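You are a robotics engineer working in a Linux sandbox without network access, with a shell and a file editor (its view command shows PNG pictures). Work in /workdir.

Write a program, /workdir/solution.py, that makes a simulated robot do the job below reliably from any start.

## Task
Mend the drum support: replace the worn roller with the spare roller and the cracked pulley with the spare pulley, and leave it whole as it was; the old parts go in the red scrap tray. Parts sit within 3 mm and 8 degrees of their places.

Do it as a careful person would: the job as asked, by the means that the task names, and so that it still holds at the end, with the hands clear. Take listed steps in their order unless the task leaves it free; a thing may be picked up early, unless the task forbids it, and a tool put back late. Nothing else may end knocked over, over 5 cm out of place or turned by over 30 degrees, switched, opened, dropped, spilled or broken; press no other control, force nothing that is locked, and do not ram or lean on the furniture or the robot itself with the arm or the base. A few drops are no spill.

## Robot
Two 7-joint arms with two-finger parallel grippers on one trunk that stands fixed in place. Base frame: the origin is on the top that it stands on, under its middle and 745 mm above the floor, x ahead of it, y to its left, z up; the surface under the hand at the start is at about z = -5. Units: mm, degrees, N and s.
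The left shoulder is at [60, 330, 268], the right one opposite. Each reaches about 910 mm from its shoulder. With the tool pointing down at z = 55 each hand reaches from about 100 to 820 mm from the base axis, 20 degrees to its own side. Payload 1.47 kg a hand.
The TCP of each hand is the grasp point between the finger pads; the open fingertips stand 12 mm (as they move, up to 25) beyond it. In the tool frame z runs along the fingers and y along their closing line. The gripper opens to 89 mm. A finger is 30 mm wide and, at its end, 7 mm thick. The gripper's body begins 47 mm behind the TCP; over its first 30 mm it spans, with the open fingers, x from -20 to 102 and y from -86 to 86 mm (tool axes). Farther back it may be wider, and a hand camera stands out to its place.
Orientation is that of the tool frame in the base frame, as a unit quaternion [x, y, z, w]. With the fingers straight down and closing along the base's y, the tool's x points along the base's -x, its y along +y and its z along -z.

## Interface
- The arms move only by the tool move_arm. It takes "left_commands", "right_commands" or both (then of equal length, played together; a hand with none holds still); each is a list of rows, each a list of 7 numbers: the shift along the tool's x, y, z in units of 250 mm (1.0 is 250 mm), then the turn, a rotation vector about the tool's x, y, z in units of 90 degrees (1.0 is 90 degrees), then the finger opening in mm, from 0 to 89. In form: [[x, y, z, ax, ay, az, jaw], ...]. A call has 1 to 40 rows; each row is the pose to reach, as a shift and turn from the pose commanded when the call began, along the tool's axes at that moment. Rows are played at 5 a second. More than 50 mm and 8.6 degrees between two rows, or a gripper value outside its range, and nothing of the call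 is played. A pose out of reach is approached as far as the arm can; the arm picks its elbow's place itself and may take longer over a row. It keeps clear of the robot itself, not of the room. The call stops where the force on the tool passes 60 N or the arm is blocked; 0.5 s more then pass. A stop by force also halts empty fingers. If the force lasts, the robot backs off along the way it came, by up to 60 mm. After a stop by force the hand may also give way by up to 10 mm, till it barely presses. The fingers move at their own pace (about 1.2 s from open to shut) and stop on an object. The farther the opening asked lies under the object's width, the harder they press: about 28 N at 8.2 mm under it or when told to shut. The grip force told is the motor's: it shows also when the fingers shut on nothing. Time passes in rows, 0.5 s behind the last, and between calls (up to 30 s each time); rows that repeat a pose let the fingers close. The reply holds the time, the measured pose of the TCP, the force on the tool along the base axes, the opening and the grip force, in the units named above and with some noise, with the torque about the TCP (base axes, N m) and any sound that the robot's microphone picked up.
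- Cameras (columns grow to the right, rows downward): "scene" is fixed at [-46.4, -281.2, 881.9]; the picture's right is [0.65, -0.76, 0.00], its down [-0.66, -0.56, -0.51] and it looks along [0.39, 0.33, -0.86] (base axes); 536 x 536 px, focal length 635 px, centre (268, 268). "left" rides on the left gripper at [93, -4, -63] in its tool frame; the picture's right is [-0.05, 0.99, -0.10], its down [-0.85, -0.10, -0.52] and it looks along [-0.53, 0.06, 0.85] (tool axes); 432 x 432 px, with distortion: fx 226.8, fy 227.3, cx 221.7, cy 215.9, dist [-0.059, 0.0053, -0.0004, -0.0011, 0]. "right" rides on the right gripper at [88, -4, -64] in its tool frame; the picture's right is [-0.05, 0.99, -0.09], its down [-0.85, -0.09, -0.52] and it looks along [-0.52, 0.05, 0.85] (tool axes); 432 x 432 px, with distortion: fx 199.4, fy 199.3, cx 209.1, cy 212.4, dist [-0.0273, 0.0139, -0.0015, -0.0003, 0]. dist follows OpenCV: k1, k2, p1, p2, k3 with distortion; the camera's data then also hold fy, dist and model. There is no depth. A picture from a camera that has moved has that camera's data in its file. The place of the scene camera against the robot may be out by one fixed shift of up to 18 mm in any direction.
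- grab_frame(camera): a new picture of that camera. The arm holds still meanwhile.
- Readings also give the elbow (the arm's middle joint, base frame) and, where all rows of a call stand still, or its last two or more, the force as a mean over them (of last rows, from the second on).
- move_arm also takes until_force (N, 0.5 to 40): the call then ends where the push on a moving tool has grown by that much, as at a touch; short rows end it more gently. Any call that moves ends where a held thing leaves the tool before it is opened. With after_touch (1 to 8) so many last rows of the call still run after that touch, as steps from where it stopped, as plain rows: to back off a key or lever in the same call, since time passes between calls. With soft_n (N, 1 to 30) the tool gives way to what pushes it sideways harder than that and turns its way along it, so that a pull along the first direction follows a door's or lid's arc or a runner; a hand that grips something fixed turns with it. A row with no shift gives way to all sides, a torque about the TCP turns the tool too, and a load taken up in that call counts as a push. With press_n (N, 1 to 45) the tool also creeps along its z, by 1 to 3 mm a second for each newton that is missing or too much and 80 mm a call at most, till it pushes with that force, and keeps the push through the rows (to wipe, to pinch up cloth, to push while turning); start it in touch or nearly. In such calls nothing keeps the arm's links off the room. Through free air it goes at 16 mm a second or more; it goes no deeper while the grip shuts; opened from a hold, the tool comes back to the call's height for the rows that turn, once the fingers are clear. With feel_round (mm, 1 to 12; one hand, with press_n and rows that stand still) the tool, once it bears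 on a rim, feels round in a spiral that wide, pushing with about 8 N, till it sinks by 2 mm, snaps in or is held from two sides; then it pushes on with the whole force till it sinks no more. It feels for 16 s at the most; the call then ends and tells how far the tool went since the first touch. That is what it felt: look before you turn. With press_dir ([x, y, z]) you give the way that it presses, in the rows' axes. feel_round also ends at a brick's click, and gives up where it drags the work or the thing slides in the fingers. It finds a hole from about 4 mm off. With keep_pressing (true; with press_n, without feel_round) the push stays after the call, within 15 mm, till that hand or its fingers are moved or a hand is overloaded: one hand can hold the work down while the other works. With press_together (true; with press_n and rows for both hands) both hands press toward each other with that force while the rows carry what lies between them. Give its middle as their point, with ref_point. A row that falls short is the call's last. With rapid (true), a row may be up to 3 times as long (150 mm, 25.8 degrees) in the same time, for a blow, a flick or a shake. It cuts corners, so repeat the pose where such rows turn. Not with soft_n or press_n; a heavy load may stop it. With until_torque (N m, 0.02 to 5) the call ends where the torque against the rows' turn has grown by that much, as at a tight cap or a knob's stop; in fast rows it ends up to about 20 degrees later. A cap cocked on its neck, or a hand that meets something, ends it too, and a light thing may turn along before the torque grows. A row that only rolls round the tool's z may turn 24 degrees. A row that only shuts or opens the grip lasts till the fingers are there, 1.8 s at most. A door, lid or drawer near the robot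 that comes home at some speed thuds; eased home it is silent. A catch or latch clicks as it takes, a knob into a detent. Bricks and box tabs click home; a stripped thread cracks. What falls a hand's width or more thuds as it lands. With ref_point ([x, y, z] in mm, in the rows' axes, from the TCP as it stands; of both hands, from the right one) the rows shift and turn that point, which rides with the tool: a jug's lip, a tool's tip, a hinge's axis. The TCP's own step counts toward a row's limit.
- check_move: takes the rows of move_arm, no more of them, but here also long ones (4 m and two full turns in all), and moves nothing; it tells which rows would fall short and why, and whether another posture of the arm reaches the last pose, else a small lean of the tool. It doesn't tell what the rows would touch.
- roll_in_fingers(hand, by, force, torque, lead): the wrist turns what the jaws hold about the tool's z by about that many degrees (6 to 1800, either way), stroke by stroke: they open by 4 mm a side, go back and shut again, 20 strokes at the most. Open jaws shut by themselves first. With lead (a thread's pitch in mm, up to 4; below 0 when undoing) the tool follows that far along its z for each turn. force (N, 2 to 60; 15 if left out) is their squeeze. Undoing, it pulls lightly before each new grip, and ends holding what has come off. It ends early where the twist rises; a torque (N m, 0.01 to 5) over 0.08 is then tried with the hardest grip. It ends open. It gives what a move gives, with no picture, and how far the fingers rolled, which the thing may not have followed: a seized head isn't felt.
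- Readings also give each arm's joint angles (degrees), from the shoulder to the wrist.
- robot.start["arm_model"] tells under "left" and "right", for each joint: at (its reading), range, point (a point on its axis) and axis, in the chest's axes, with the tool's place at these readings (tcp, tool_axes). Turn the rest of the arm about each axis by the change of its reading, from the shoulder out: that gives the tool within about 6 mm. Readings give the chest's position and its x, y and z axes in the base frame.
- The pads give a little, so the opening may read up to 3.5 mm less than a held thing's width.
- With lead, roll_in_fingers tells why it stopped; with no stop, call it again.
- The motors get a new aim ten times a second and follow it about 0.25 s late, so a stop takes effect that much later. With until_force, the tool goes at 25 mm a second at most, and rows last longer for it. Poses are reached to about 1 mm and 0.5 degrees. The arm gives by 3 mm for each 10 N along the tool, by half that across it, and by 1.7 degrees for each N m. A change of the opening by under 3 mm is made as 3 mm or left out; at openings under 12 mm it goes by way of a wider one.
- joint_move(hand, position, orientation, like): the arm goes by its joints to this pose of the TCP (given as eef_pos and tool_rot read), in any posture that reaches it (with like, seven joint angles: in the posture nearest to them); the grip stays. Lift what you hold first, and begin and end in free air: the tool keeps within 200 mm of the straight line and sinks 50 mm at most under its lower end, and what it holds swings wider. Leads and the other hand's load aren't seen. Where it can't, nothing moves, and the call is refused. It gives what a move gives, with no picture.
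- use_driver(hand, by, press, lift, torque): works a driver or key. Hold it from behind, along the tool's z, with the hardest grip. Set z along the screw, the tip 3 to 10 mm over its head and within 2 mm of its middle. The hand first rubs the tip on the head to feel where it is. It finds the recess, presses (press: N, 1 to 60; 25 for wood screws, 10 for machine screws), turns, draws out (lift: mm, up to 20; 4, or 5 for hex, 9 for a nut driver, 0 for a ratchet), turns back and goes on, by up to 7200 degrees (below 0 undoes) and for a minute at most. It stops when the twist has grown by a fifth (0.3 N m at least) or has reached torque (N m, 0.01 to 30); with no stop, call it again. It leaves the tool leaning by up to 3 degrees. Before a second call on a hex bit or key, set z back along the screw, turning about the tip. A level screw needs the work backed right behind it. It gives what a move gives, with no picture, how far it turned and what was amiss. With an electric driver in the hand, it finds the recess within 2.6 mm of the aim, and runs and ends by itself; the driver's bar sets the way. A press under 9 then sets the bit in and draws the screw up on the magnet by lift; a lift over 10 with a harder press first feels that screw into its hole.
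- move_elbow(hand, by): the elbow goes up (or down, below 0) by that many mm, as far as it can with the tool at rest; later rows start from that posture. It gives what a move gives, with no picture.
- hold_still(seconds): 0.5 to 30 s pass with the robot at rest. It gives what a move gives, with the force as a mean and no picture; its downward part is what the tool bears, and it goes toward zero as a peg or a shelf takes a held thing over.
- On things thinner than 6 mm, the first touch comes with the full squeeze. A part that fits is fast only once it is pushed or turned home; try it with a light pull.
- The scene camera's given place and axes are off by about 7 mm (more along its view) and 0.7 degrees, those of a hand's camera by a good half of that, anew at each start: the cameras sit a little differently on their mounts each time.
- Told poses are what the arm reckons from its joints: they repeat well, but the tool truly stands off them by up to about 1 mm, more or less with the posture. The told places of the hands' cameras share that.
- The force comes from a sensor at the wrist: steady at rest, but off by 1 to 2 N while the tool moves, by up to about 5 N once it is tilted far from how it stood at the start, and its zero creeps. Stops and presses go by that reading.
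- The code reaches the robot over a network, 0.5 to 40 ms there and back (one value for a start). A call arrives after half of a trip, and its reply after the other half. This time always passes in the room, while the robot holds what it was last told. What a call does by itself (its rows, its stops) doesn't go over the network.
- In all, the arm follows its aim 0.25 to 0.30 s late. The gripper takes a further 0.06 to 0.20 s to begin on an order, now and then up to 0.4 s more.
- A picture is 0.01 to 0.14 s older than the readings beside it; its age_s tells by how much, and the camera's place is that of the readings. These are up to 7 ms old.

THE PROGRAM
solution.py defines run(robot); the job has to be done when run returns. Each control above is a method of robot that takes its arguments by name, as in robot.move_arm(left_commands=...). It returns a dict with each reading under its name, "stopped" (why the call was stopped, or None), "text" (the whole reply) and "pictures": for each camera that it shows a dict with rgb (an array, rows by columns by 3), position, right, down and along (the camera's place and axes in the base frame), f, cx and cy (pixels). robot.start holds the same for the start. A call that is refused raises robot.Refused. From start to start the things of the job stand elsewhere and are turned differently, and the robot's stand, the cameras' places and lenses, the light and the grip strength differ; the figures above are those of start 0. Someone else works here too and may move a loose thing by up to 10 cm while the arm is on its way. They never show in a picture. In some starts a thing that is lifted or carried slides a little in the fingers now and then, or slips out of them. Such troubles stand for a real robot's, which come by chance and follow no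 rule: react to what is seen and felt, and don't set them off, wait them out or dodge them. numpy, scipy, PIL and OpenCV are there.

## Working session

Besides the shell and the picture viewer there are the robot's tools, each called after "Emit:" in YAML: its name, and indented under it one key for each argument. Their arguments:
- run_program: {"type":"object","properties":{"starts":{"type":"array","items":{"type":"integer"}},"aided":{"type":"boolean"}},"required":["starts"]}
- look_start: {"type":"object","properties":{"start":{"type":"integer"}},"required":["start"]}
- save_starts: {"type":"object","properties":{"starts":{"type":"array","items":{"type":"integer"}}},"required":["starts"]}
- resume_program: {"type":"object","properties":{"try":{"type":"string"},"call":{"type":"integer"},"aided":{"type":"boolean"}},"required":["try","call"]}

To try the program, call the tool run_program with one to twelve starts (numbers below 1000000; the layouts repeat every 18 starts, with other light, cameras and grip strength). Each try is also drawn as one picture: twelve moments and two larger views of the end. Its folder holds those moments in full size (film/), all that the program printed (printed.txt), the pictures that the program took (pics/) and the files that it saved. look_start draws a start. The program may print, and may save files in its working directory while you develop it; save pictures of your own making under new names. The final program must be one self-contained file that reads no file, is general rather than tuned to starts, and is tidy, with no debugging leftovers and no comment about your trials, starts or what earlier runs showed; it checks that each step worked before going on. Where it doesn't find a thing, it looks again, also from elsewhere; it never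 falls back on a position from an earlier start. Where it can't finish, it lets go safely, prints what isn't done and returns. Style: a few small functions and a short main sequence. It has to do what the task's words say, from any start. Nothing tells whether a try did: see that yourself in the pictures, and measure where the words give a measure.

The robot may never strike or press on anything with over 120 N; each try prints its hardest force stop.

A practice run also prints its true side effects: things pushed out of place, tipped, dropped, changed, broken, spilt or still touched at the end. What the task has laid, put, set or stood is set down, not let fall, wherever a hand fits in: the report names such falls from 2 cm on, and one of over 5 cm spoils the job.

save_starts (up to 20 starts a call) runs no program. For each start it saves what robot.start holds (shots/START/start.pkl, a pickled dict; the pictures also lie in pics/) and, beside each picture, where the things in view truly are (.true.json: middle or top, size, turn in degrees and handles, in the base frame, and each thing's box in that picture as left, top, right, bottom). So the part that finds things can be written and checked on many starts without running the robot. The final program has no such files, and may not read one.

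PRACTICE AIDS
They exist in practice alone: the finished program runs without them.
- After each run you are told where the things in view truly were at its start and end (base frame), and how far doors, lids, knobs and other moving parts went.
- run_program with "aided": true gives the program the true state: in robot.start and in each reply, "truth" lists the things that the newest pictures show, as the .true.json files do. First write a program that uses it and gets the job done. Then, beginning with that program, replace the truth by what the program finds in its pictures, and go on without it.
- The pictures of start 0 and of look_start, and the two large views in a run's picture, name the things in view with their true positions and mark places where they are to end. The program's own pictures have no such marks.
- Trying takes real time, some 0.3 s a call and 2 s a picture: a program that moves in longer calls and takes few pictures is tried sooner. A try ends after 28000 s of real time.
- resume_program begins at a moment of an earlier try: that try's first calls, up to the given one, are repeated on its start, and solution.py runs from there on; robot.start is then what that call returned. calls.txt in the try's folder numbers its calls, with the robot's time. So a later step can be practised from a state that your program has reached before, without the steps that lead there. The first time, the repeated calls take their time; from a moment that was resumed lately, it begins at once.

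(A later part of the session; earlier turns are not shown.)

View /workdir/tmp/m0.png

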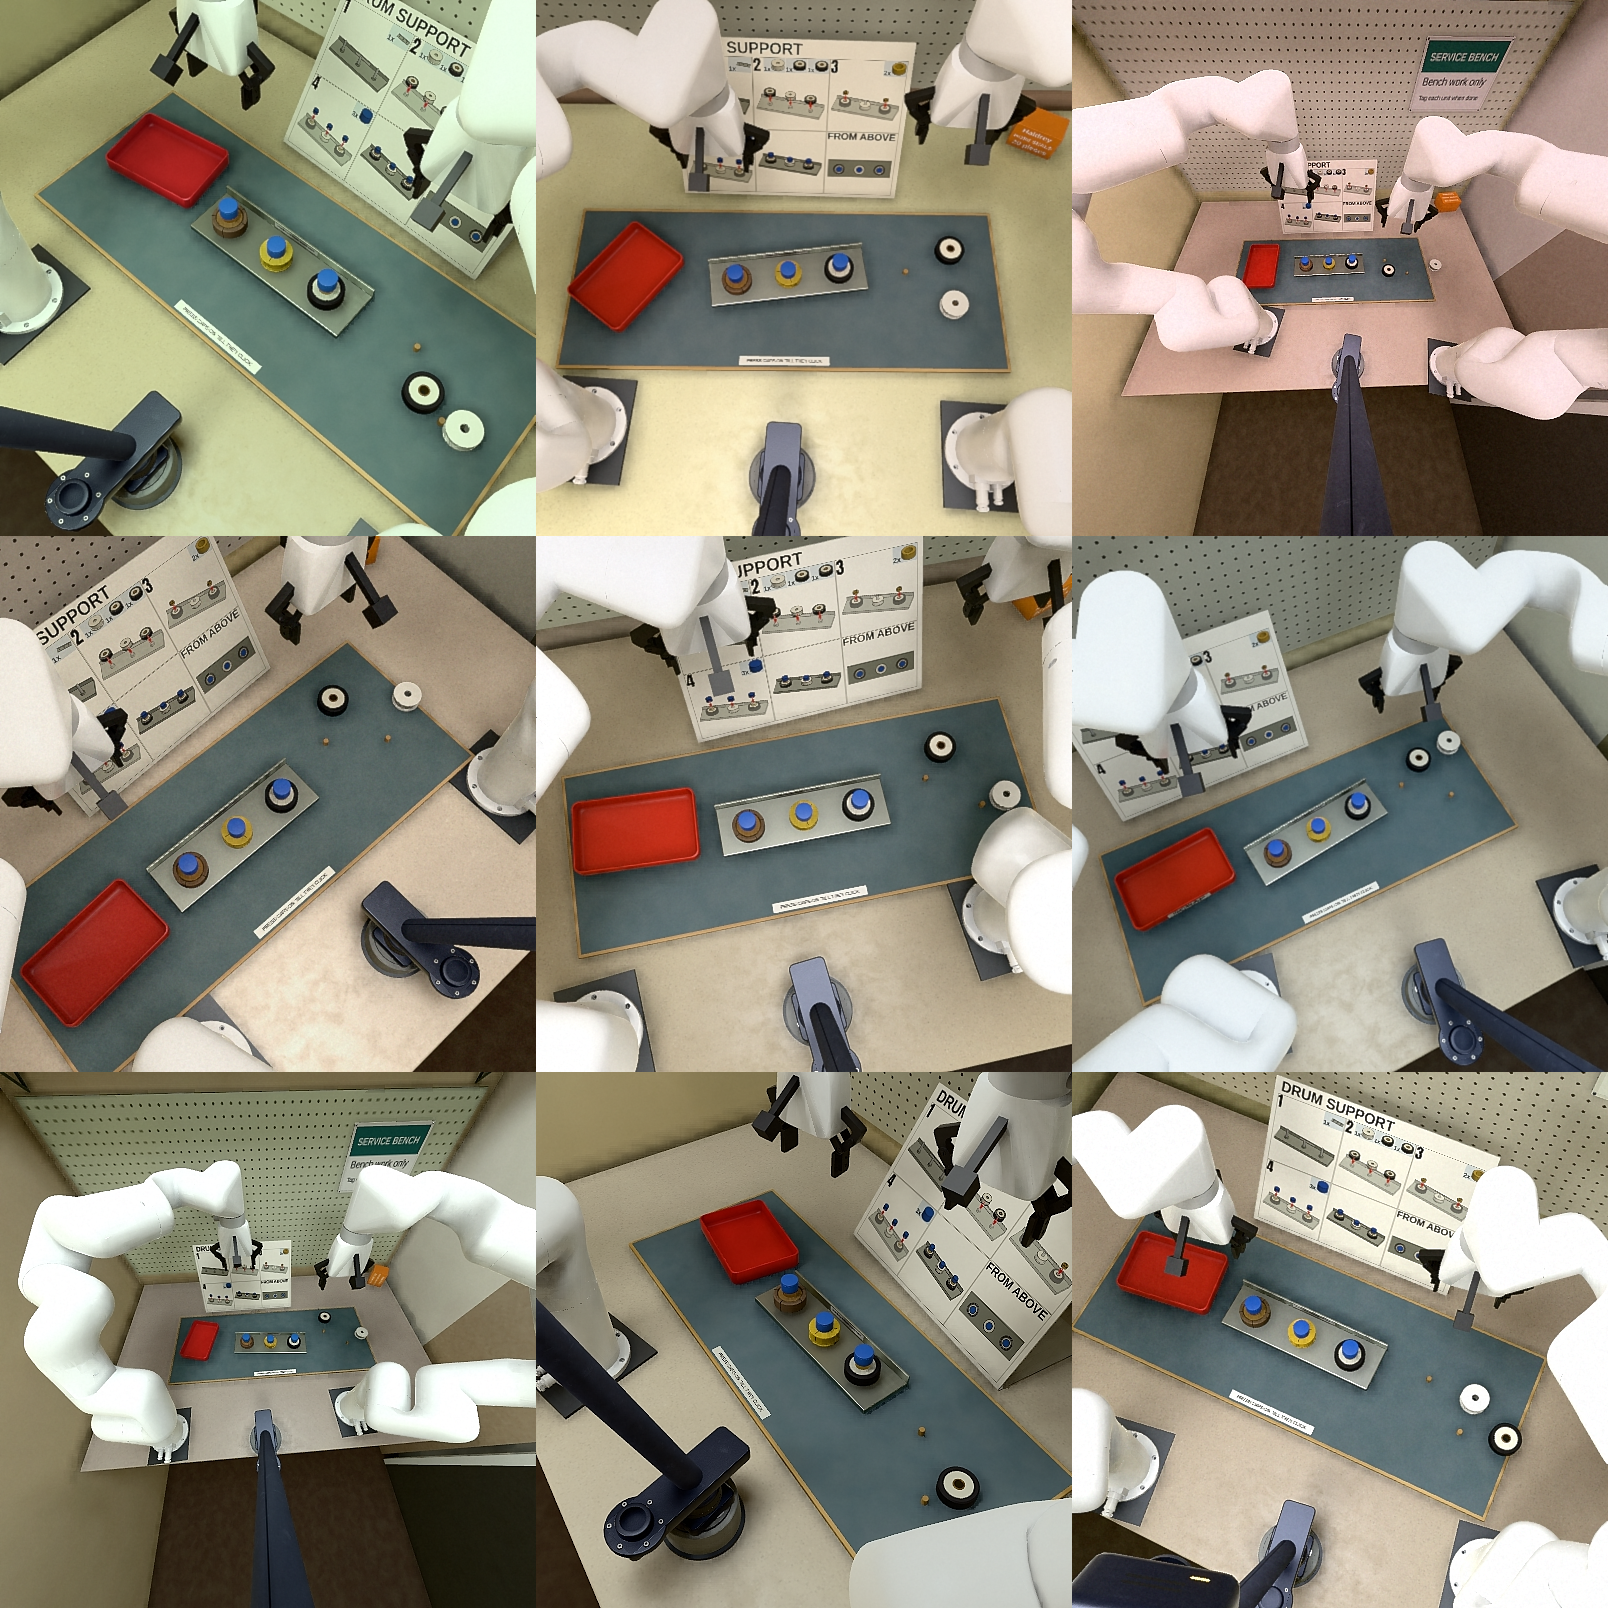

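View /workdir/tmp/m1.png

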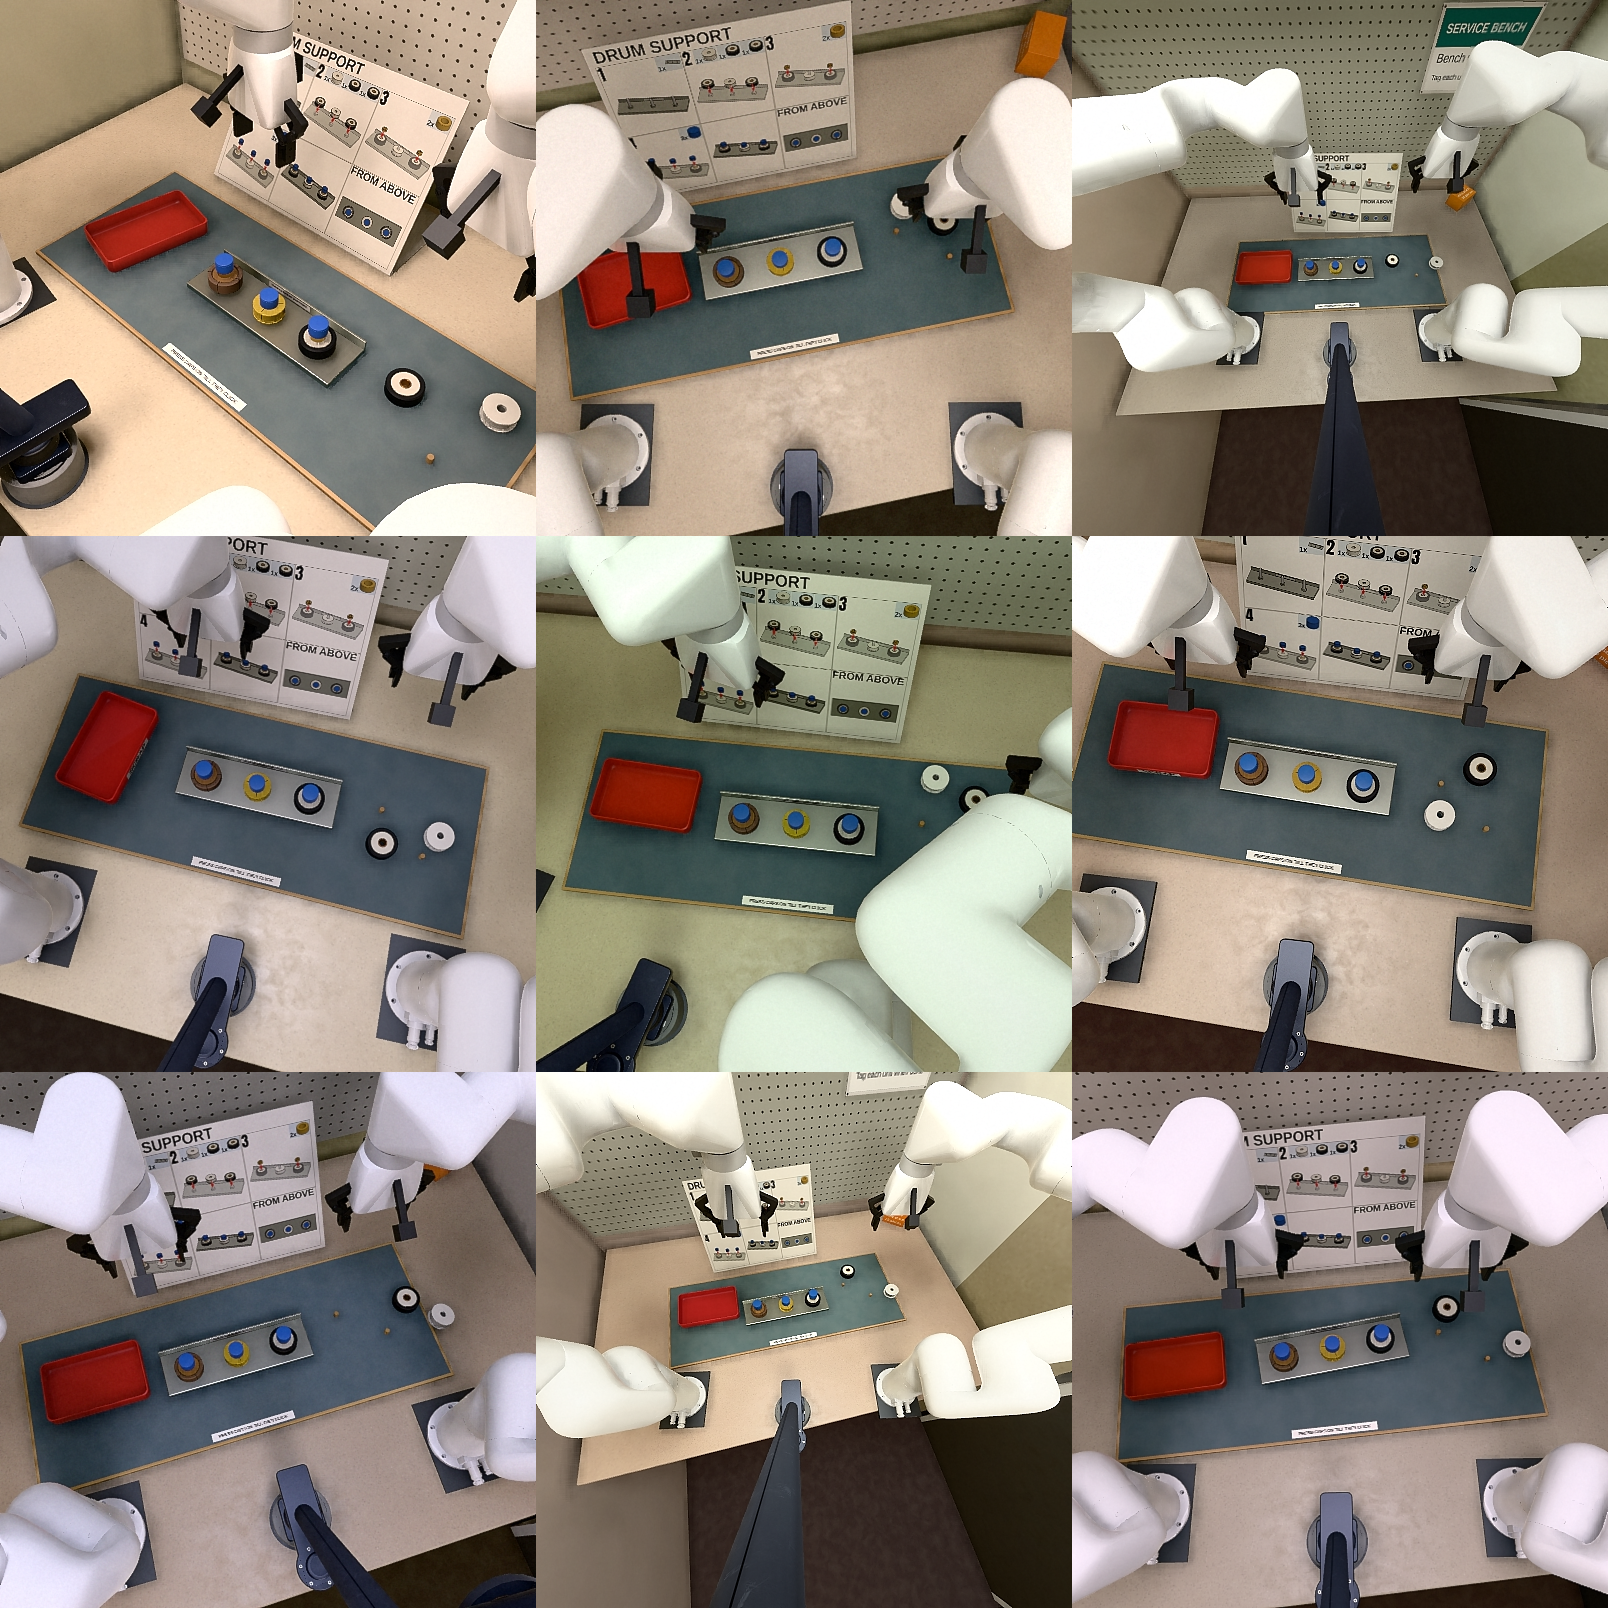

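```bash
cd /workdir; python3 -c "
import json,pickle
for s in range(18):
    T={}
    for c in ['scene','left','right']:
        for t in json.load(open(f'shots/{s}/pics/000_{c}.true.json'))['things']:
            T[(t['name'],tuple(t.get('centre',t.get('top'))))]=t
    d=pickle.load(open(f'shots/{s}/start.pkl','rb'))
    print('==',s,d['left_eef_pos'],d['right_eef_pos'], d['left_joint angles'], d['right_joint angles'])
    for k,t in sorted(T.items()):
        if t['name'] in('scrap','support roller'):continue
        if s>2 and t['name'] in('thrust collar','retaining cap') and t['centre'][1]<120:continue
        print('  ',t['name'][:14],[int(x) for x in t['centre']],[int(x) for x in t['size']],t['yaw'],t['tilt'],t['foot_top_z'])
"
```

```text
== 0 [415.6, 203.3, 268.3] [438.1, -149.1, 267.3] [71.9, -28.1, -44.1, 128.8, -19.9, 73.3, -142.5] [66.5, -14.0, -37.4, 121.9, -9.0, 69.5, -146.8]
   cracked pulley [360, 64, 36] [51, 51, 22] -91.0 0 [25.0, 47.0]
   drum support [366, 64, 38] [306, 93, 69] -91.0 0 [4.0, 73.0]
   leaflet [654, 11, 127] [420, 193, 265] -94.0 0 [-5.0, 260.0]
   red scrap tray [396, 343, 18] [182, 128, 29] 98.0 0 [4.0, 33.0]
   retaining cap [359, -35, 68] [30, 30, 20] -91.0 0 [58.0, 78.0]
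   retaining cap [360, 64, 57] [30, 30, 20] -91.0 0 [47.0, 67.0]
   retaining cap [361, 163, 68] [30, 30, 20] -91.0 0 [58.0, 78.0]
   roller kit boa [358, 50, 5] [850, 336, 21] -91.0 0 [-5.0, 15.0]
   spare pulley [318, -305, 14] [51, 51, 22] -28.0 0 [4.0, 25.0]
   spare roller [328, -233, 14] [57, 56, 22] -16.0 0 [4.0, 25.0]
   thrust collar [359, -35, 52] [25, 25, 11] -91.0 0 [47.0, 58.0]
   thrust collar [361, 163, 52] [25, 25, 11] -91.0 0 [47.0, 58.0]
   worn roller [361, 163, 36] [57, 56, 22] -91.0 0 [25.0, 47.0]
== 1 [443.6, 132.9, 242.2] [463.9, -219.2, 314.7] [45.7, -8.1, -17.6, 123.0, -2.8, 64.7, -150.6] [93.1, -31.8, -61.1, 113.7, -27.7, 83.8, -140.7]
   cracked pulley [344, 15, 31] [49, 49, 21] -79.0 0 [20.0, 41.0]
   drum support [350, 16, 33] [290, 88, 65] -79.0 0 [0.0, 65.0]
   hose seal box [697, -473, 26] [94, 56, 70] -113.0 0 [-9.0, 61.0]
   leaflet [624, 30, 124] [420, 193, 265] -88.0 0 [-9.0, 257.0]
   red scrap tray [327, 312, 14] [180, 129, 28] 146.0 0 [0.0, 28.0]
   retaining cap [327, 107, 61] [28, 28, 19] -79.0 0 [52.0, 70.0]
   retaining cap [344, 15, 51] [28, 28, 19] -79.0 0 [41.0, 60.0]
   retaining cap [362, -76, 61] [28, 28, 19] -79.0 0 [52.0, 70.0]
   roller kit boa [333, 19, 1] [804, 318, 20] -87.0 0 [-9.0, 11.0]
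   spare pulley [313, -291, 10] [49, 49, 21] -32.0 0 [0.0, 20.0]
   spare roller [422, -286, 10] [54, 53, 21] 118.0 0 [0.0, 20.0]
   thrust collar [327, 107, 46] [23, 23, 10] -79.0 0 [41.0, 51.0]
   thrust collar [362, -76, 46] [23, 23, 10] -79.0 0 [41.0, 51.0]
   worn roller [327, 107, 31] [54, 53, 21] -79.0 0 [20.0, 41.0]
== 2 [391.2, 246.8, 329.7] [383.3, -80.5, 285.4] [46.4, -30.0, -24.6, 125.3, -12.1, 82.6, -153.7] [45.1, -13.6, -6.8, 121.6, -1.7, 71.8, -141.0]
   cracked pulley [351, 142, 33] [48, 48, 20] -75.0 0 [23.0, 43.0]
   drum support [356, 143, 35] [288, 87, 65] -75.0 0 [2.0, 67.0]
   leaflet [634, 212, 126] [420, 193, 265] -76.0 0 [-6.0, 259.0]
   red scrap tray [298, 413, 16] [199, 121, 28] -168.0 0 [2.0, 31.0]
   retaining cap [327, 232, 63] [28, 28, 19] -75.0 0 [54.0, 72.0]
   retaining cap [351, 142, 53] [28, 28, 19] -75.0 0 [44.0, 62.0]
   retaining cap [375, 52, 63] [28, 28, 19] -75.0 0 [54.0, 72.0]
   roller kit boa [353, 129, 4] [800, 316, 20] -77.0 0 [-6.0, 13.0]
   spare pulley [452, -295, 4] [48, 48, 20] -97.0 0 [-6.0, 14.0]
   spare roller [381, -102, 12] [54, 53, 20] -21.0 0 [2.0, 23.0]
   thrust collar [375, 52, 48] [23, 23, 10] -75.0 0 [43.0, 53.0]
   worn roller [327, 232, 33] [54, 53, 20] -75.0 0 [23.0, 43.0]
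== 3 [413.5, 208.7, 257.9] [361.8, -150.4, 326.1] [72.2, -29.3, -45.1, 130.9, -21.3, 72.0, -142.1] [59.9, -27.4, -22.7, 124.6, -10.4, 81.1, -138.9]
   cracked pulley [291, 69, 36] [49, 49, 21] -92.0 0 [25.0, 46.0]
   drum support [296, 69, 38] [293, 89, 66] -92.0 0 [5.0, 71.0]
   leaflet [588, 18, 129] [420, 193, 265] -89.0 0 [-4.0, 262.0]
   red scrap tray [298, 347, 19] [200, 120, 29] 93.0 0 [5.0, 34.0]
   retaining cap [293, 164, 66] [28, 28, 19] -92.0 0 [57.0, 76.0]
   roller kit boa [295, 69, 6] [812, 321, 20] -92.0 0 [-4.0, 16.0]
   spare pulley [281, -325, 15] [49, 49, 21] -62.0 0 [5.0, 26.0]
   spare roller [365, -223, 15] [55, 53, 21] -104.0 0 [5.0, 25.0]
   thrust collar [293, 164, 51] [24, 24, 10] -92.0 0 [46.0, 57.0]
   worn roller [293, 164, 36] [55, 53, 21] -92.0 0 [25.0, 46.0]
== 4 [463.2, 14.5, 328.4] [430.8, -375.3, 325.2] [25.3, 6.6, 13.7, 92.8, -1.4, 80.7, -141.0] [-59.0, -29.0, 40.6, 120.7, 18.6, 82.6, 155.4]
   cracked pulley [303, -64, 32] [48, 48, 20] -95.0 0 [21.0, 42.0]
   drum support [308, -64, 34] [288, 87, 65] -95.0 0 [1.0, 66.0]
   hose seal box [610, -624, 26] [90, 59, 66] -74.0 0 [-7.0, 59.0]
   leaflet [586, -135, 125] [420, 193, 265] -91.0 0 [-7.0, 258.0]
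   red scrap tray [358, 212, 15] [204, 122, 28] 82.0 0 [1.0, 29.0]
   roller kit boa [307, -64, 2] [800, 316, 20] -95.0 0 [-7.0, 12.0]
   spare pulley [248, -409, 11] [48, 48, 20] -23.0 0 [1.0, 21.0]
   spare roller [363, -332, 11] [54, 53, 20] -74.0 0 [1.0, 21.0]
   worn roller [310, 29, 32] [54, 53, 20] -95.0 0 [21.0, 42.0]
== 5 [371.4, 275.6, 350.1] [457.8, -68.9, 244.9] [44.5, -35.4, -24.2, 125.2, -13.6, 87.8, -155.0] [27.6, 0.6, 5.7, 113.4, -0.1, 66.0, -146.7]
   cracked pulley [342, 123, 31] [48, 48, 20] -73.0 0 [20.0, 41.0]
   drum support [347, 125, 32] [287, 87, 65] -73.0 0 [0.0, 65.0]
   leaflet [610, 318, 124] [420, 193, 265] -79.0 0 [-8.0, 257.0]
   red scrap tray [321, 412, 15] [203, 121, 29] -74.0 0 [0.0, 29.0]
   retaining cap [314, 212, 61] [28, 28, 19] -73.0 0 [51.0, 70.0]
   retaining cap [342, 123, 50] [28, 28, 19] -73.0 0 [41.0, 60.0]
   roller kit boa [336, 142, 1] [796, 315, 19] -79.0 0 [-8.0, 11.0]
   spare pulley [474, -201, 10] [48, 48, 20] -111.0 0 [0.0, 20.0]
   spare roller [451, -124, 10] [54, 52, 20] 52.0 0 [0.0, 20.0]
   worn roller [314, 212, 31] [54, 52, 20] -73.0 0 [20.0, 41.0]
== 6 [538.6, 26.4, 304.5] [372.9, -273.9, 332.9] [10.6, 19.6, 27.4, 81.5, -8.9, 81.0, -142.0] [61.9, -41.6, -35.3, 127.3, -22.5, 88.8, -145.4]
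   cracked pulley [362, -64, 40] [52, 52, 22] -98.0 0 [29.0, 51.0]
   drum support [368, -65, 42] [309, 94, 70] -98.0 0 [7.0, 77.0]
   leaflet [680, 11, 131] [420, 193, 265] -92.0 0 [-2.0, 263.0]
   red scrap tray [422, 237, 23] [181, 117, 31] 163.0 0 [7.0, 38.0]
   roller kit boa [387, -75, 8] [858, 339, 21] -93.0 0 [-2.0, 19.0]
   spare pulley [368, -478, 18] [52, 52, 22] -137.0 0 [7.0, 29.0]
   spare roller [476, -339, 18] [58, 56, 22] 74.0 0 [7.0, 29.0]
   worn roller [375, 34, 40] [58, 56, 22] -98.0 0 [29.0, 51.0]
== 7 [423.5, 185.3, 255.5] [372.7, -120.5, 331.9] [73.5, -23.8, -45.4, 128.3, -17.7, 69.9, -143.0] [56.6, -21.2, -18.7, 119.7, -6.7, 80.5, -139.7]
   cracked pulley [326, 76, 34] [48, 48, 20] -102.0 0 [24.0, 44.0]
   drum support [332, 75, 36] [287, 87, 65] -102.0 0 [4.0, 69.0]
   leaflet [595, -12, 128] [420, 193, 265] -110.0 0 [-5.0, 261.0]
   red scrap tray [413, 334, 19] [179, 128, 31] 68.0 0 [4.0, 35.0]
   retaining cap [345, 167, 64] [28, 28, 19] -102.0 0 [55.0, 74.0]
   roller kit boa [321, 85, 5] [797, 315, 19] -105.0 0 [-5.0, 15.0]
   spare pulley [191, -266, 14] [48, 48, 20] 115.0 0 [4.0, 24.0]
   spare roller [247, -223, 14] [54, 52, 20] -124.0 0 [4.0, 24.0]
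   thrust collar [345, 167, 50] [23, 23, 10] -102.0 0 [44.0, 55.0]
   worn roller [345, 167, 34] [54, 52, 20] -102.0 0 [24.0, 44.0]
== 8 [392.9, 243.9, 297.1] [433.0, -162.5, 285.2] [68.6, -37.7, -40.9, 129.5, -23.9, 81.5, -142.1] [66.3, -17.2, -37.2, 121.3, -10.7, 72.9, -146.5]
   cracked pulley [379, 99, 40] [51, 51, 22] -99.0 0 [29.0, 51.0]
   drum support [385, 98, 42] [305, 93, 69] -99.0 0 [7.0, 76.0]
   leaflet [672, 54, 131] [420, 193, 265] -98.0 0 [-1.0, 264.0]
   red scrap tray [435, 379, 22] [186, 126, 28] 89.0 0 [7.0, 36.0]
   retaining cap [395, 196, 72] [30, 30, 20] -99.0 0 [62.0, 82.0]
   roller kit boa [376, 88, 9] [847, 335, 21] -99.0 0 [-1.0, 19.0]
   spare pulley [355, -239, 18] [51, 51, 22] -131.0 0 [7.0, 29.0]
   spare roller [297, -308, 18] [57, 56, 22] 123.0 0 [7.0, 29.0]
   thrust collar [395, 196, 56] [25, 25, 11] -99.0 0 [51.0, 62.0]
   worn roller [395, 196, 40] [57, 56, 22] -99.0 0 [29.0, 51.0]
== 9 [448.7, 114.0, 252.3] [444.8, -265.7, 307.1] [28.8, -5.6, 0.3, 119.2, 0.0, 66.4, -151.0] [86.1, -40.5, -56.4, 119.4, -32.9, 86.5, -140.7]
   cracked pulley [376, 11, 39] [49, 49, 21] -81.0 0 [29.0, 50.0]
   drum support [382, 11, 41] [293, 89, 66] -81.0 0 [8.0, 74.0]
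   leaflet [659, 189, 132] [420, 193, 265] -81.0 0 [0.0, 265.0]
   red scrap tray [331, 298, 23] [189, 112, 30] 175.0 0 [8.0, 38.0]
   roller kit boa [380, 11, 10] [813, 321, 20] -81.0 0 [0.0, 19.0]
   spare pulley [513, -316, 19] [49, 49, 21] -148.0 0 [8.0, 29.0]
   spare roller [443, -209, 19] [55, 53, 21] 68.0 0 [8.0, 29.0]
   worn roller [362, 104, 39] [55, 53, 21] -81.0 0 [29.0, 50.0]
== 10 [353.8, 167.9, 336.5] [411.7, -211.3, 274.7] [63.6, -31.8, -25.4, 125.1, -13.7, 84.3, -136.9] [65.1, -27.5, -38.9, 129.1, -17.6, 73.7, -145.4]
   cracked pulley [392, 37, 36] [50, 50, 21] -79.0 0 [26.0, 47.0]
   drum support [397, 38, 38] [297, 90, 67] -79.0 0 [5.0, 72.0]
   leaflet [662, 114, 129] [420, 193, 265] -78.0 0 [-4.0, 261.0]
   red scrap tray [359, 306, 18] [188, 126, 28] 107.0 0 [5.0, 32.0]
   retaining cap [373, 131, 67] [29, 29, 19] -79.0 0 [58.0, 77.0]
   roller kit boa [384, 39, 6] [824, 326, 20] -79.0 0 [-4.0, 16.0]
   spare pulley [506, -197, 15] [50, 50, 21] -25.0 0 [5.0, 26.0]
   spare roller [475, -269, 15] [56, 54, 21] 177.0 0 [5.0, 26.0]
   worn roller [373, 131, 36] [56, 54, 21] -79.0 0 [26.0, 47.0]
== 11 [378.3, 100.6, 301.6] [383.2, -259.0, 334.3] [49.1, -17.2, -11.6, 122.0, -3.5, 74.9, -141.1] [62.9, -38.0, -35.7, 125.3, -21.0, 87.3, -145.5]
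   cracked pulley [296, 11, 30] [48, 48, 20] -88.0 0 [20.0, 41.0]
   drum support [301, 11, 32] [287, 87, 65] -88.0 0 [0.0, 65.0]
   leaflet [581, -23, 124] [420, 193, 265] -91.0 0 [-8.0, 257.0]
   red scrap tray [309, 280, 16] [200, 128, 31] 92.0 0 [0.0, 31.0]
   roller kit boa [299, 11, 1] [796, 315, 19] -88.0 0 [-8.0, 11.0]
   spare pulley [322, -379, 10] [48, 48, 20] 32.0 0 [0.0, 20.0]
   spare roller [335, -210, 10] [54, 52, 20] 112.0 0 [0.0, 20.0]
   worn roller [293, 104, 30] [54, 52, 20] -88.0 0 [20.0, 41.0]
== 12 [483.5, 106.3, 254.9] [458.8, -211.6, 297.1] [23.1, 0.8, 4.8, 111.5, 0.0, 67.6, -152.0] [93.8, -32.8, -61.5, 116.9, -28.8, 81.4, -138.7]
   cracked pulley [340, 14, 40] [49, 49, 21] -92.0 0 [29.0, 50.0]
   drum support [345, 14, 42] [294, 89, 66] -92.0 0 [8.0, 75.0]
   leaflet [617, 83, 133] [420, 193, 265] -90.0 0 [0.0, 265.0]
   red scrap tray [365, 304, 23] [195, 119, 29] -11.0 0 [8.0, 37.0]
   roller kit boa [332, 15, 10] [814, 322, 20] -92.0 0 [0.0, 20.0]
   spare pulley [321, -319, 19] [49, 49, 21] 92.0 0 [8.0, 29.0]
   spare roller [288, -221, 19] [55, 54, 21] -68.0 0 [8.0, 29.0]
   worn roller [342, 109, 40] [55, 54, 21] -92.0 0 [29.0, 50.0]
== 13 [462.7, 19.1, 286.7] [454.8, -451.3, 274.2] [24.6, 6.0, 13.8, 100.4, -1.5, 73.8, -141.2] [-70.1, -18.9, 46.9, 122.0, 14.4, 71.7, 150.6]
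   cracked pulley [372, -109, 36] [48, 48, 20] -76.0 0 [26.0, 46.0]
   drum support [377, -108, 38] [288, 87, 65] -76.0 0 [5.0, 70.0]
   leaflet [647, -6, 129] [420, 193, 265] -77.0 0 [-3.0, 262.0]
   red scrap tray [331, 167, 20] [183, 115, 29] 101.0 0 [5.0, 34.0]
   roller kit boa [375, -108, 7] [800, 316, 20] -76.0 0 [-3.0, 16.0]
   spare pulley [547, -315, 15] [48, 48, 20] 12.0 0 [5.0, 26.0]
   spare roller [531, -394, 15] [54, 53, 20] -2.0 0 [5.0, 26.0]
   worn roller [348, -19, 36] [54, 53, 20] -76.0 0 [26.0, 46.0]
== 14 [435.2, 158.0, 278.5] [458.8, -192.8, 270.2] [47.9, -13.5, -21.1, 121.8, -5.1, 70.9, -151.0] [97.1, -31.3, -64.8, 119.7, -28.8, 76.6, -136.8]
   cracked pulley [350, 23, 33] [52, 52, 22] -93.0 0 [22.0, 43.0]
   drum support [356, 23, 34] [308, 94, 70] -93.0 0 [0.0, 69.0]
   leaflet [642, -40, 123] [420, 193, 265] -91.0 0 [-9.0, 256.0]
   red scrap tray [394, 290, 16] [181, 124, 32] -90.0 0 [0.0, 32.0]
   retaining cap [354, 123, 65] [30, 30, 20] -93.0 0 [55.0, 75.0]
   roller kit boa [354, 23, 1] [855, 338, 21] -93.0 0 [-9.0, 12.0]
   spare pulley [313, -218, 11] [52, 52, 22] 100.0 0 [0.0, 22.0]
   spare roller [406, -284, 11] [58, 56, 22] 106.0 0 [0.0, 22.0]
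   worn roller [354, 123, 33] [58, 56, 22] -93.0 0 [22.0, 43.0]
== 15 [368.8, 131.6, 351.4] [402.1, -229.3, 271.0] [44.0, -21.8, -9.0, 117.9, -3.4, 83.7, -144.0] [64.0, -31.4, -39.0, 131.9, -19.9, 74.5, -145.1]
   cracked pulley [317, 34, 36] [49, 49, 21] -89.0 0 [26.0, 47.0]
   drum support [323, 34, 38] [291, 88, 66] -89.0 0 [5.0, 71.0]
   leaflet [614, -2, 129] [420, 193, 265] -89.0 0 [-3.0, 262.0]
   red scrap tray [340, 307, 21] [190, 117, 31] 91.0 0 [5.0, 36.0]
   retaining cap [315, 128, 67] [28, 28, 19] -89.0 0 [57.0, 76.0]
   roller kit boa [322, 42, 7] [807, 319, 20] -88.0 0 [-3.0, 17.0]
   spare pulley [295, -385, 11] [49, 49, 21] -97.0 11 [-4.0, 27.0]
   spare roller [347, -329, 16] [54, 53, 21] -160.0 0 [5.0, 26.0]
   worn roller [315, 128, 36] [54, 53, 21] -89.0 0 [26.0, 47.0]
== 16 [380.0, 96.3, 340.8] [470.8, -303.6, 270.5] [48.4, -16.3, -10.4, 114.9, -3.0, 81.1, -141.2] [86.1, -40.5, -64.3, 120.7, -36.3, 81.6, -145.4]
   cracked pulley [363, 12, 34] [50, 50, 21] -79.0 0 [24.0, 45.0]
   drum support [369, 13, 36] [300, 91, 68] -79.0 0 [3.0, 70.0]
   leaflet [679, 108, 126] [420, 193, 265] -78.0 0 [-6.0, 259.0]
   red scrap tray [375, 287, 16] [204, 129, 28] 99.0 0 [3.0, 30.0]
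   roller kit boa [389, 17, 4] [833, 329, 20] -80.0 0 [-6.0, 14.0]
   spare pulley [421, -384, 13] [50, 50, 21] 92.0 0 [3.0, 24.0]
   spare roller [518, -230, 13] [56, 55, 21] -42.0 0 [3.0, 24.0]
   worn roller [345, 107, 34] [56, 55, 21] -79.0 0 [24.0, 45.0]
== 17 [372.3, 123.9, 327.5] [353.2, -169.8, 347.2] [43.4, -20.6, -8.3, 120.9, -2.9, 79.5, -143.6] [61.1, -31.2, -23.8, 123.3, -12.1, 85.9, -138.6]
   cracked pulley [355, 4, 37] [50, 50, 21] -80.0 0 [26.0, 48.0]
   drum support [361, 5, 39] [300, 91, 68] -80.0 0 [5.0, 73.0]
   leaflet [649, 29, 129] [420, 193, 265] -84.0 0 [-4.0, 262.0]
   red scrap tray [328, 315, 20] [192, 113, 30] 98.0 0 [5.0, 35.0]
   roller kit boa [346, 16, 7] [833, 329, 20] -85.0 0 [-4.0, 17.0]
   spare pulley [366, -368, 16] [50, 50, 21] 160.0 0 [5.0, 26.0]
   spare roller [447, -233, 16] [56, 55, 21] 100.0 0 [5.0, 26.0]
   worn roller [338, 99, 37] [56, 55, 21] -80.0 0 [26.0, 48.0]
```

```bash
cd /workdir; mkdir -p dev; cat > dev/lib0.py <<'EOF'
import numpy as np, cv2, pickle
from scipy.spatial.transform import Rotation as Rot, Slerp
DOWN = Rot.from_quat([0,1,0,0])
def down(yaw=0, pitch=0):
    return Rot.from_euler('z',yaw,degrees=True)*Rot.from_euler('y',pitch,degrees=True)*DOWN
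class Hand:
    def __init__(s, robot, side):
        s.robot, s.side = robot, side
        s.jaw = min(89,robot.start[side+'_finger_gap'])
        s.r = robot.start
    @property
    def pos(s): return np.array(s.r[s.side+'_eef_pos'],float)
    @property
    def rot(s): return Rot.from_quat(s.r[s.side+'_tool_rot'])
    @property
    def force(s): return np.array(s.r[s.side+'_force'],float)
    @property
    def gap(s): return s.r[s.side+'_finger_gap']
    def rep(s,tag=''):
        r=s.r
        extra=[l for l in r['text'].split('\n') if not l.startswith(('left_','right_','chest','clock'))]
        print(tag,s.side,'t',r['clock'],s.pos,(s.rot*DOWN.inv()).as_euler('xyz',degrees=True).round(2),'F',s.force,'M',r[s.side+'_moment'],'gap',s.gap,r[s.side+'_gripper_force'],r['stopped'],extra)
    def play(s,rows,**kw):
        s.r = s.robot.move_arm(**{s.side+'_commands':[[float(x) for x in r] for r in rows]},**kw)
        return s.r
    def go(s,pos=None,rot=None,jaw=None,step=30,hold=0,**kw):
        p0,r0=s.pos,s.rot
        pos=p0 if pos is None else np.array(pos,float)
        rot=r0 if rot is None else rot
        if jaw is not None: s.jaw=jaw
        d=r0.inv().apply(pos-p0); w=(r0.inv()*rot).as_rotvec(degrees=True)
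        n=int(max(1,np.ceil(np.linalg.norm(d)/step),np.ceil(np.linalg.norm(w)/8)))
        rows=[[*(d*k/n/250),*(w*k/n/90),s.jaw] for k in range(1,n+1)]
        return s.play(rows+rows[-1:]*hold,**kw)
    def by(s,d,**kw): return s.go(s.pos+d,**kw)
    def look(s,name=None):
        r=s.robot.grab_frame(camera=s.side)
        if name: pickle.dump(r,open(name+'.pkl','wb'))
        return r
def things(r,name): return [t for t in r['truth'] if t['name']==name] if isinstance(r['truth'],list) else [t for t in r['truth']['things'] if t['name']==name]
EOF
cat dev/lib0.py > solution.py; cat >> solution.py <<'EOF'
def run(robot):
    print(robot.start['truth'])
    print([a for a in dir(robot) if not a.startswith('_')])
    L,R=Hand(robot,'left'),Hand(robot,'right')
    w=np.array(things(robot.start,'worn roller')[0]['centre'])
    p=np.array(things(robot.start,'cracked pulley')[0]['centre'])
    sr=np.array(things(robot.start,'spare roller')[0]['centre'])
    R.go(sr+[0,-35,110],down());R.rep()
    print(R.r.keys(), R.r['pictures'].keys()); print(R.r['text'])
    r=R.look('a0'); print(r.keys(), r['text'])
    L.go([470,20,220],down(0,-25));L.rep();L.look('a1')
    L.go(p+[0,0,200],down(0,0));L.rep()
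    L.go(p+[0,0,100],down(0,0));L.rep();L.look('a2')
    L.go(w+[0,0,80],down(0,0));L.rep();L.look('a3')
    L.go(w+[0,0,45],down(0,0));L.rep();L.look('a4')
    L.go(w+[0,0,100],down(0,0));L.rep()
    L.go(w+[-20,-50,70],down(0,-35));L.rep();L.look('a5')
    L.go(w+[0,0,200],down(0,0));L.rep()
    R.go(sr+[-20,-35,80],down(0,-30));R.rep();R.look('a6')
    # fingertip length against the opening
    q=p+[-100,100,0]
    L.go([q[0],q[1],120],down(0,0))
    for jaw in (89,75,60,50,40,30,20,0):
        L.go([q[0],q[1],45],down(),jaw=jaw,hold=5)
        L.go([q[0],q[1],5],down(),step=2,until_force=4);L.rep('touch %d'%jaw)
        L.r=robot.hold_still(seconds=0.5);L.rep('  still')
    L.go([q[0],q[1],200],down(),jaw=89)
EOF
```

```text
(no output)
```

Emit:
run_program:
  starts: [0]
  aided: true

```text
start 0: the program ran to its end; ended at 65 s after 43 calls; force stops 0; side effects: none; picture: runs/002_start0/film.png
truly, at the start (base frame, mm): spare roller middle [328.0, -233.0, 14.0], turned -16.0 degrees; support roller middle [359.0, -35.0, 36.0], turned -91.0 degrees; spare pulley middle [318.0, -305.0, 14.0], turned -28.0 degrees; thrust collar middle [361.0, 163.0, 52.0], turned -91.0 degrees; thrust collar middle [359.0, -35.0, 52.0], turned -91.0 degrees; retaining cap middle [361.0, 163.0, 68.0], turned -91.0 degrees; retaining cap middle [359.0, -35.0, 68.0], turned -91.0 degrees; retaining cap middle [360.0, 64.0, 57.0], turned -91.0 degrees; worn roller middle [361.0, 163.0, 36.0], turned -91.0 degrees; cracked pulley middle [360.0, 64.0, 36.0], turned -91.0 degrees; scrap top [396.0, 343.0, 7.0], turned 98.0 degrees; red scrap tray middle [396.0, 343.0, 18.0], turned 98.0 degrees; drum support middle [366.0, 64.0, 38.0], turned -91.0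 degrees; roller kit board middle [358.0, 50.0, 5.0], turned -91.0 degrees; leaflet middle [654.0, 11.0, 127.0], turned -94.0 degrees
truly, at the end (base frame, mm): spare roller middle [328.0, -233.0, 14.0], turned -16.0 degrees; support roller middle [359.0, -35.0, 36.0], turned -91.0 degrees; spare pulley middle [318.0, -305.0, 14.0], turned -28.0 degrees; thrust collar middle [361.0, 163.0, 52.0], turned -91.0 degrees; thrust collar middle [359.0, -35.0, 52.0], turned -91.0 degrees; retaining cap middle [361.0, 163.0, 68.0], turned -91.0 degrees; retaining cap middle [359.0, -35.0, 68.0], turned -91.0 degrees; retaining cap middle [360.0, 64.0, 57.0], turned -91.0 degrees; worn roller middle [361.0, 163.0, 36.0], turned -91.0 degrees; cracked pulley middle [360.0, 64.0, 36.0], turned -91.0 degrees; drum support middle [366.0, 64.0, 38.0], turned -91.0 degrees; roller kit board middle [358.0, 50.0, 5.0], turned -91.0 degrees; red scrap tray middle [396.0, 343.0, 18.0], turned 98.0 degrees; leaflet middle [654.0, 11.0, 127.0], turned -94.0 degrees; hose seal box middle [651.0, -547.0, 30.0], turned -65.0 degrees
.6] M [0.06, 0.0, 0.01] gap 50.1 0.4 None []
touch 40 left t 45.7 [260.  163.3  27.7] [0.   0.11 0.  ] F [0.1 0.4 1.1] M [-0.02, -0.01, 0.02] gap 39.9 0.0 stopped in row 11 (left hand): the force on the tool changed by as much as was asked; the commanded pose now lies on the row's line, as far along as the tool got ["left joints allow a turn about the tool's z of: [80.0, -340.0]", "stopped in row 11 (left hand): the force on the tool changed by as much as was asked; the commanded pose now lies on the row's line, as far along as the tool got"]
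  still left t 46.7 [260.  163.3  27.7] [0. 0. 0.] F [0.  0.4 0.8] M [0.01, -0.01, 0.02] gap 39.9 0.0 None []
touch 30 left t 51.0 [260.1 163.8  28.3] [0. 0. 0.] F [ 0.3 -0.2  0.9] M [0.0, -0.02, 0.01] gap 30.0 0.1 stopped in row 10 (left hand): the force on the tool changed by as much as was asked; the commanded pose now lies on the row's line, as far along as the tool got ["left joints allow a turn about the tool's z of: [80.0, -340.0]", "stopped in row 10 (left hand): the force on the tool changed by as much as was asked; the commanded pose now lies on the row's line, as far along as the tool got"]
  still left t 52.0 [260.1 163.8  28.3] [0. 0. 0.] F [-0.1 -0.1  0.6] M [0.0, -0.02, 0.01] gap 30.0 0.0 None []
touch 20 left t 56.4 [259.6 163.6  28.6] [0. 0. 0.] F [ 0.1 -0.2  0.4] M [0.0, 0.0, 0.02] gap 20.1 0.1 stopped in row 10 (left hand): the force on the tool changed by as much as was asked; the commanded pose now lies on the row's line, as far along as the tool got ["left joints allow a turn about the tool's z of: [80.0, -340.0]", "stopped in row 10 (left hand): the force on the tool changed by as much as was asked; the commanded pose now lies on the row's line, as far along as the tool got"]
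  still left t 57.4 [259.6 163.7  28.6] [0. 0. 0.] F [ 0.  -0.1  0.2] M [-0.01, -0.02, 0.01] gap 20.1 0.5 None []
touch 0 left t 61.9 [260.3 163.9  28. ] [0.   0.11 0.  ] F [0.1 0.  0.6] M [0.02, 0.0, 0.01] gap 0.0 22.7 stopped in row 11 (left hand): the force on the tool changed by as much as was asked; the commanded pose now lies on the row's line, as far along as the tool got ["left joints allow a turn about the tool's z of: [80.0, -340.0]", "stopped in row 11 (left hand): the force on the tool changed by as much as was asked; the commanded pose now lies on the row's line, as far along as the tool got"]
  still left t 62.9 [260.3 163.9  28. ] [0.   0.11 0.  ] F [-0.1  0.   0.3] M [0.03, -0.01, 0.01] gap 0.0 22.1 None []
```

```bash
cd /workdir; ls runs/002_start0 runs/002_start0/pics; cut -c1-260 runs/002_start0/printed.txt | grep -v '^right_\|^left_\|^chest'; head -20 runs/002_start0/calls.txt | cut -c1-200
```

```text
runs/002_start0:
a0.pkl
a1.pkl
a2.pkl
a3.pkl
a4.pkl
a5.pkl
a6.pkl
calls.txt
film
film.png
pics
printed.txt
solution.py

runs/002_start0/pics:
000_left.json
000_left.png
000_right.json
000_right.png
000_scene.json
000_scene.png
002_right.json
002_right.png
004_left.json
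004_left.png
008_left.json
008_left.png
010_left.json
010_left.png
012_left.json
012_left.png
016_left.json
016_left.png
019_right.json
019_right.png
[{'name': 'spare roller', 'centre': [328.0, -233.0, 14.0], 'size': [57.0, 56.0, 22.0], 'yaw': -16.0, 'tilt': 0, 'foot_top_z': [4.0, 25.0]}, {'name': 'support roller', 'centre': [359.0, -35.0, 36.0], 'size': [57.0, 56.0, 22.0], 'yaw': -91.0, 'tilt': 0, 'foot_to
['Refused', 'start']
 right t 2.2 [ 327.9 -268.1  124.2] [0. 0. 0.] F [-0.1  0.  -0.1] M [0.01, 0.0, 0.0] gap 88.8 0.1 None ["right joints allow a turn about the tool's z of: [360.0, -60.0]"]
dict_keys(['stopped', 'text', 'clock', 'left_eef_pos', 'left_tool_rot', 'left_force', 'left_moment', 'left_finger_gap', 'left_gripper_force', 'left_joint angles', 'left_elbow', 'right_eef_pos', 'right_tool_rot', 'right_force', 'right_moment', 'right_finger_gap
clock: 2.2
right joints allow a turn about the tool's z of: [360.0, -60.0]
dict_keys(['stopped', 'text', 'taken', 'truth', 'pictures']) taken
 left t 4.1 [469.6  19.5 220.1] [ -0.05 -24.96   0.25] F [-0.2  0.1  0.3] M [-0.02, 0.03, -0.01] gap 88.8 0.0 None ["left joints allow a turn about the tool's z of: [50.0, -290.0]"]
 left t 5.5 [360.   64.3 235.4] [ 0.   -0.34 -0.23] F [-0.3  0.  -0.3] M [0.0, -0.04, 0.0] gap 88.8 0.0 None ["left joints allow a turn about the tool's z of: [90.0, -310.0]"]
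 left t 6.9 [360.7  65.1 136.5] [0.34 0.11 0.  ] F [0.  0.  0.5] M [0.01, 0.0, 0.01] gap 88.8 0.0 None ["left joints allow a turn about the tool's z of: [40.0, -310.0]"]
 left t 8.2 [359.9 162.9 115.2] [-0.34  0.34 -0.12] F [ 0.  -0.3  0.1] M [0.05, -0.01, 0.0] gap 88.8 0.0 None ["left joints allow a turn about the tool's z of: [70.0, -330.0]"]
 left t 9.2 [361.  162.9  80.7] [0.11 0.   0.  ] F [-0.3  0.2 -0.1] M [-0.01, -0.04, 0.0] gap 88.8 0.1 None ["left joints allow a turn about the tool's z of: [70.0, -320.0]"]
 left t 10.2 [361.2 163.2 136.6] [ 0.   -0.23 -0.11] F [ 0.   0.2 -0.1] M [-0.02, 0.0, 0.0] gap 88.8 0.0 None ["left joints allow a turn about the tool's z of: [70.0, -330.0]"]
 left t 11.7 [340.8 112.7 105.1] [  0.18 -35.02   0.18] F [-0.2  0.   0.3] M [0.02, 0.03, 0.0] gap 88.8 0.1 None ["left joints allow a turn about the tool's z of: [100.0, -280.0]"]
 left t 13.5 [360.5 162.7 237.3] [-0.46 -0.12 -0.34] F [-0.1  0.2  0. ] M [-0.03, -0.01, 0.01] gap 88.8 0.0 None ["left joints allow a turn about the tool's z of: [90.0, -360.0]"]
 right t 14.8 [ 314.5 -267.1  103.7] [ 2.000e-02 -2.015e+01 -1.200e-01] F [0.1 0.2 0.1] M [-0.03, 0.02, -0.01] gap 88.8 0.1 None ["right hand out of reach, approached as far as the arm can: row 4 (row 4: the arm would meet the robot's body; short by 12.0 mm an
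touch 89 left t 22.6 [260.2 164.   15.8] [0.   0.11 0.  ] F [0.  0.  0.1] M [0.01, -0.03, 0.01] gap 88.8 0.1 stopped in row 17 (left hand): the force on the tool changed by as much as was asked; the commanded pose now lies on the row's line, as far along as th
  still left t 23.7 [260.2 163.9  15.8] [0. 0. 0.] F [-0.1 -0.1  0. ] M [0.02, -0.02, 0.01] gap 88.8 0.0 None []
touch 75 left t 28.9 [259.9 163.7  20.8] [0. 0. 0.] F [-0.1 -0.3  1.2] M [0.02, -0.03, 0.02] gap 74.7 0.2 stopped in row 15 (left hand): the force on the tool changed by as much as was asked; the commanded pose now lies on the row's line, as far along as the t
  still left t 29.9 [259.9 163.7  20.8] [0.   0.11 0.  ] F [0.  0.3 1.2] M [-0.01, -0.02, 0.04] gap 74.7 0.1 None []
touch 60 left t 34.6 [259.7 163.4  24.7] [0.   0.11 0.  ] F [ 0.  -0.2  0.3] M [-0.01, -0.01, 0.01] gap 60.0 0.1 stopped in row 12 (left hand): the force on the tool changed by as much as was asked; the commanded pose now lies on the row's line, as far along a
  still left t 35.7 [259.7 163.4  24.7] [0.   0.11 0.  ] F [-0.2 -0.1  0.3] M [0.01, -0.03, 0.01] gap 60.0 0.3 None []
touch 50 left t 40.1 [260.1 165.   26.2] [-0.11  0.    0.  ] F [-0.2  0.1  0.8] M [0.07, 0.0, 0.01] gap 50.1 0.1 stopped in row 11 (left hand): the force on the tool changed by as much as was asked; the commanded pose now lies on the row's line, as far along a
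  still left t 41.2 [260.1 164.8  26.2] [-0.11 -0.11  0.  ] F [-0.2  0.   0.6] M [0.06, 0.0, 0.01] gap 50.1 0.4 None []
touch 40 left t 45.7 [260.  163.3  27.7] [0.   0.11 0.  ] F [0.1 0.4 1.1] M [-0.02, -0.01, 0.02] gap 39.9 0.0 stopped in row 11 (left hand): the force on the tool changed by as much as was asked; the commanded pose now lies on the row's line, as far along as t
  still left t 46.7 [260.  163.3  27.7] [0. 0. 0.] F [0.  0.4 0.8] M [0.01, -0.01, 0.02] gap 39.9 0.0 None []
touch 30 left t 51.0 [260.1 163.8  28.3] [0. 0. 0.] F [ 0.3 -0.2  0.9] M [0.0, -0.02, 0.01] gap 30.0 0.1 stopped in row 10 (left hand): the force on the tool changed by as much as was asked; the commanded pose now lies on the row's line, as far along as the to
  still left t 52.0 [260.1 163.8  28.3] [0. 0. 0.] F [-0.1 -0.1  0.6] M [0.0, -0.02, 0.01] gap 30.0 0.0 None []
touch 20 left t 56.4 [259.6 163.6  28.6] [0. 0. 0.] F [ 0.1 -0.2  0.4] M [0.0, 0.0, 0.02] gap 20.1 0.1 stopped in row 10 (left hand): the force on the tool changed by as much as was asked; the commanded pose now lies on the row's line, as far along as the tool
  still left t 57.4 [259.6 163.7  28.6] [0. 0. 0.] F [ 0.  -0.1  0.2] M [-0.01, -0.02, 0.01] gap 20.1 0.5 None []
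touch 0 left t 61.9 [260.3 163.9  28. ] [0.   0.11 0.  ] F [0.1 0.  0.6] M [0.02, 0.0, 0.01] gap 0.0 22.7 stopped in row 11 (left hand): the force on the tool changed by as much as was asked; the commanded pose now lies on the row's line, as far along as the t
  still left t 62.9 [260.3 163.9  28. ] [0.   0.11 0.  ] F [-0.1  0.   0.3] M [0.03, -0.01, 0.01] gap 0.0 22.1 None []
1 2.2 s move_arm
2 2.2 s grab_frame
3 4.1 s move_arm
4 4.2 s grab_frame
5 5.5 s move_arm
6 6.9 s move_arm
7 6.9 s grab_frame
8 8.2 s move_arm
9 8.3 s grab_frame
10 9.2 s move_arm
11 9.2 s grab_frame
12 10.2 s move_arm
13 11.7 s move_arm
14 11.8 s grab_frame
15 13.5 s move_arm
16 14.8 s move_arm
17 14.8 s grab_frame
18 16.6 s move_arm
19 18.7 s move_arm
20 22.6 s move_arm
```

```bash
cd /workdir; cat > dev/mont.py <<'EOF'
import sys
from PIL import Image, ImageDraw
def mont(files,out,cols=3,scale=1.0):
    ims=[Image.open(f).convert('RGB') if isinstance(f,str) else Image.fromarray(f) for f in files]
    w=int(max(i.width for i in ims)*scale);h=int(max(i.height for i in ims)*scale)
    M=Image.new('RGB',(w*cols,h*((len(ims)+cols-1)//cols)))
    for k,i in enumerate(ims):
        i=i.resize((int(i.width*scale),int(i.height*scale)),Image.BICUBIC)
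        if isinstance(files[k],str): ImageDraw.Draw(i).text((2,2),files[k][-28:],fill=(255,255,0))
        M.paste(i,(w*(k%cols),h*(k//cols)))
    M.save(out)
if __name__=='__main__':
    mont(sys.argv[4:],sys.argv[1],int(sys.argv[2]),float(sys.argv[3]))
EOF
P=runs/002_start0/pics; python3 dev/mont.py tmp/a.png 2 1.7 $P/002_right.png $P/004_left.png $P/010_left.png $P/016_left.png
```

```text
(no output)
```

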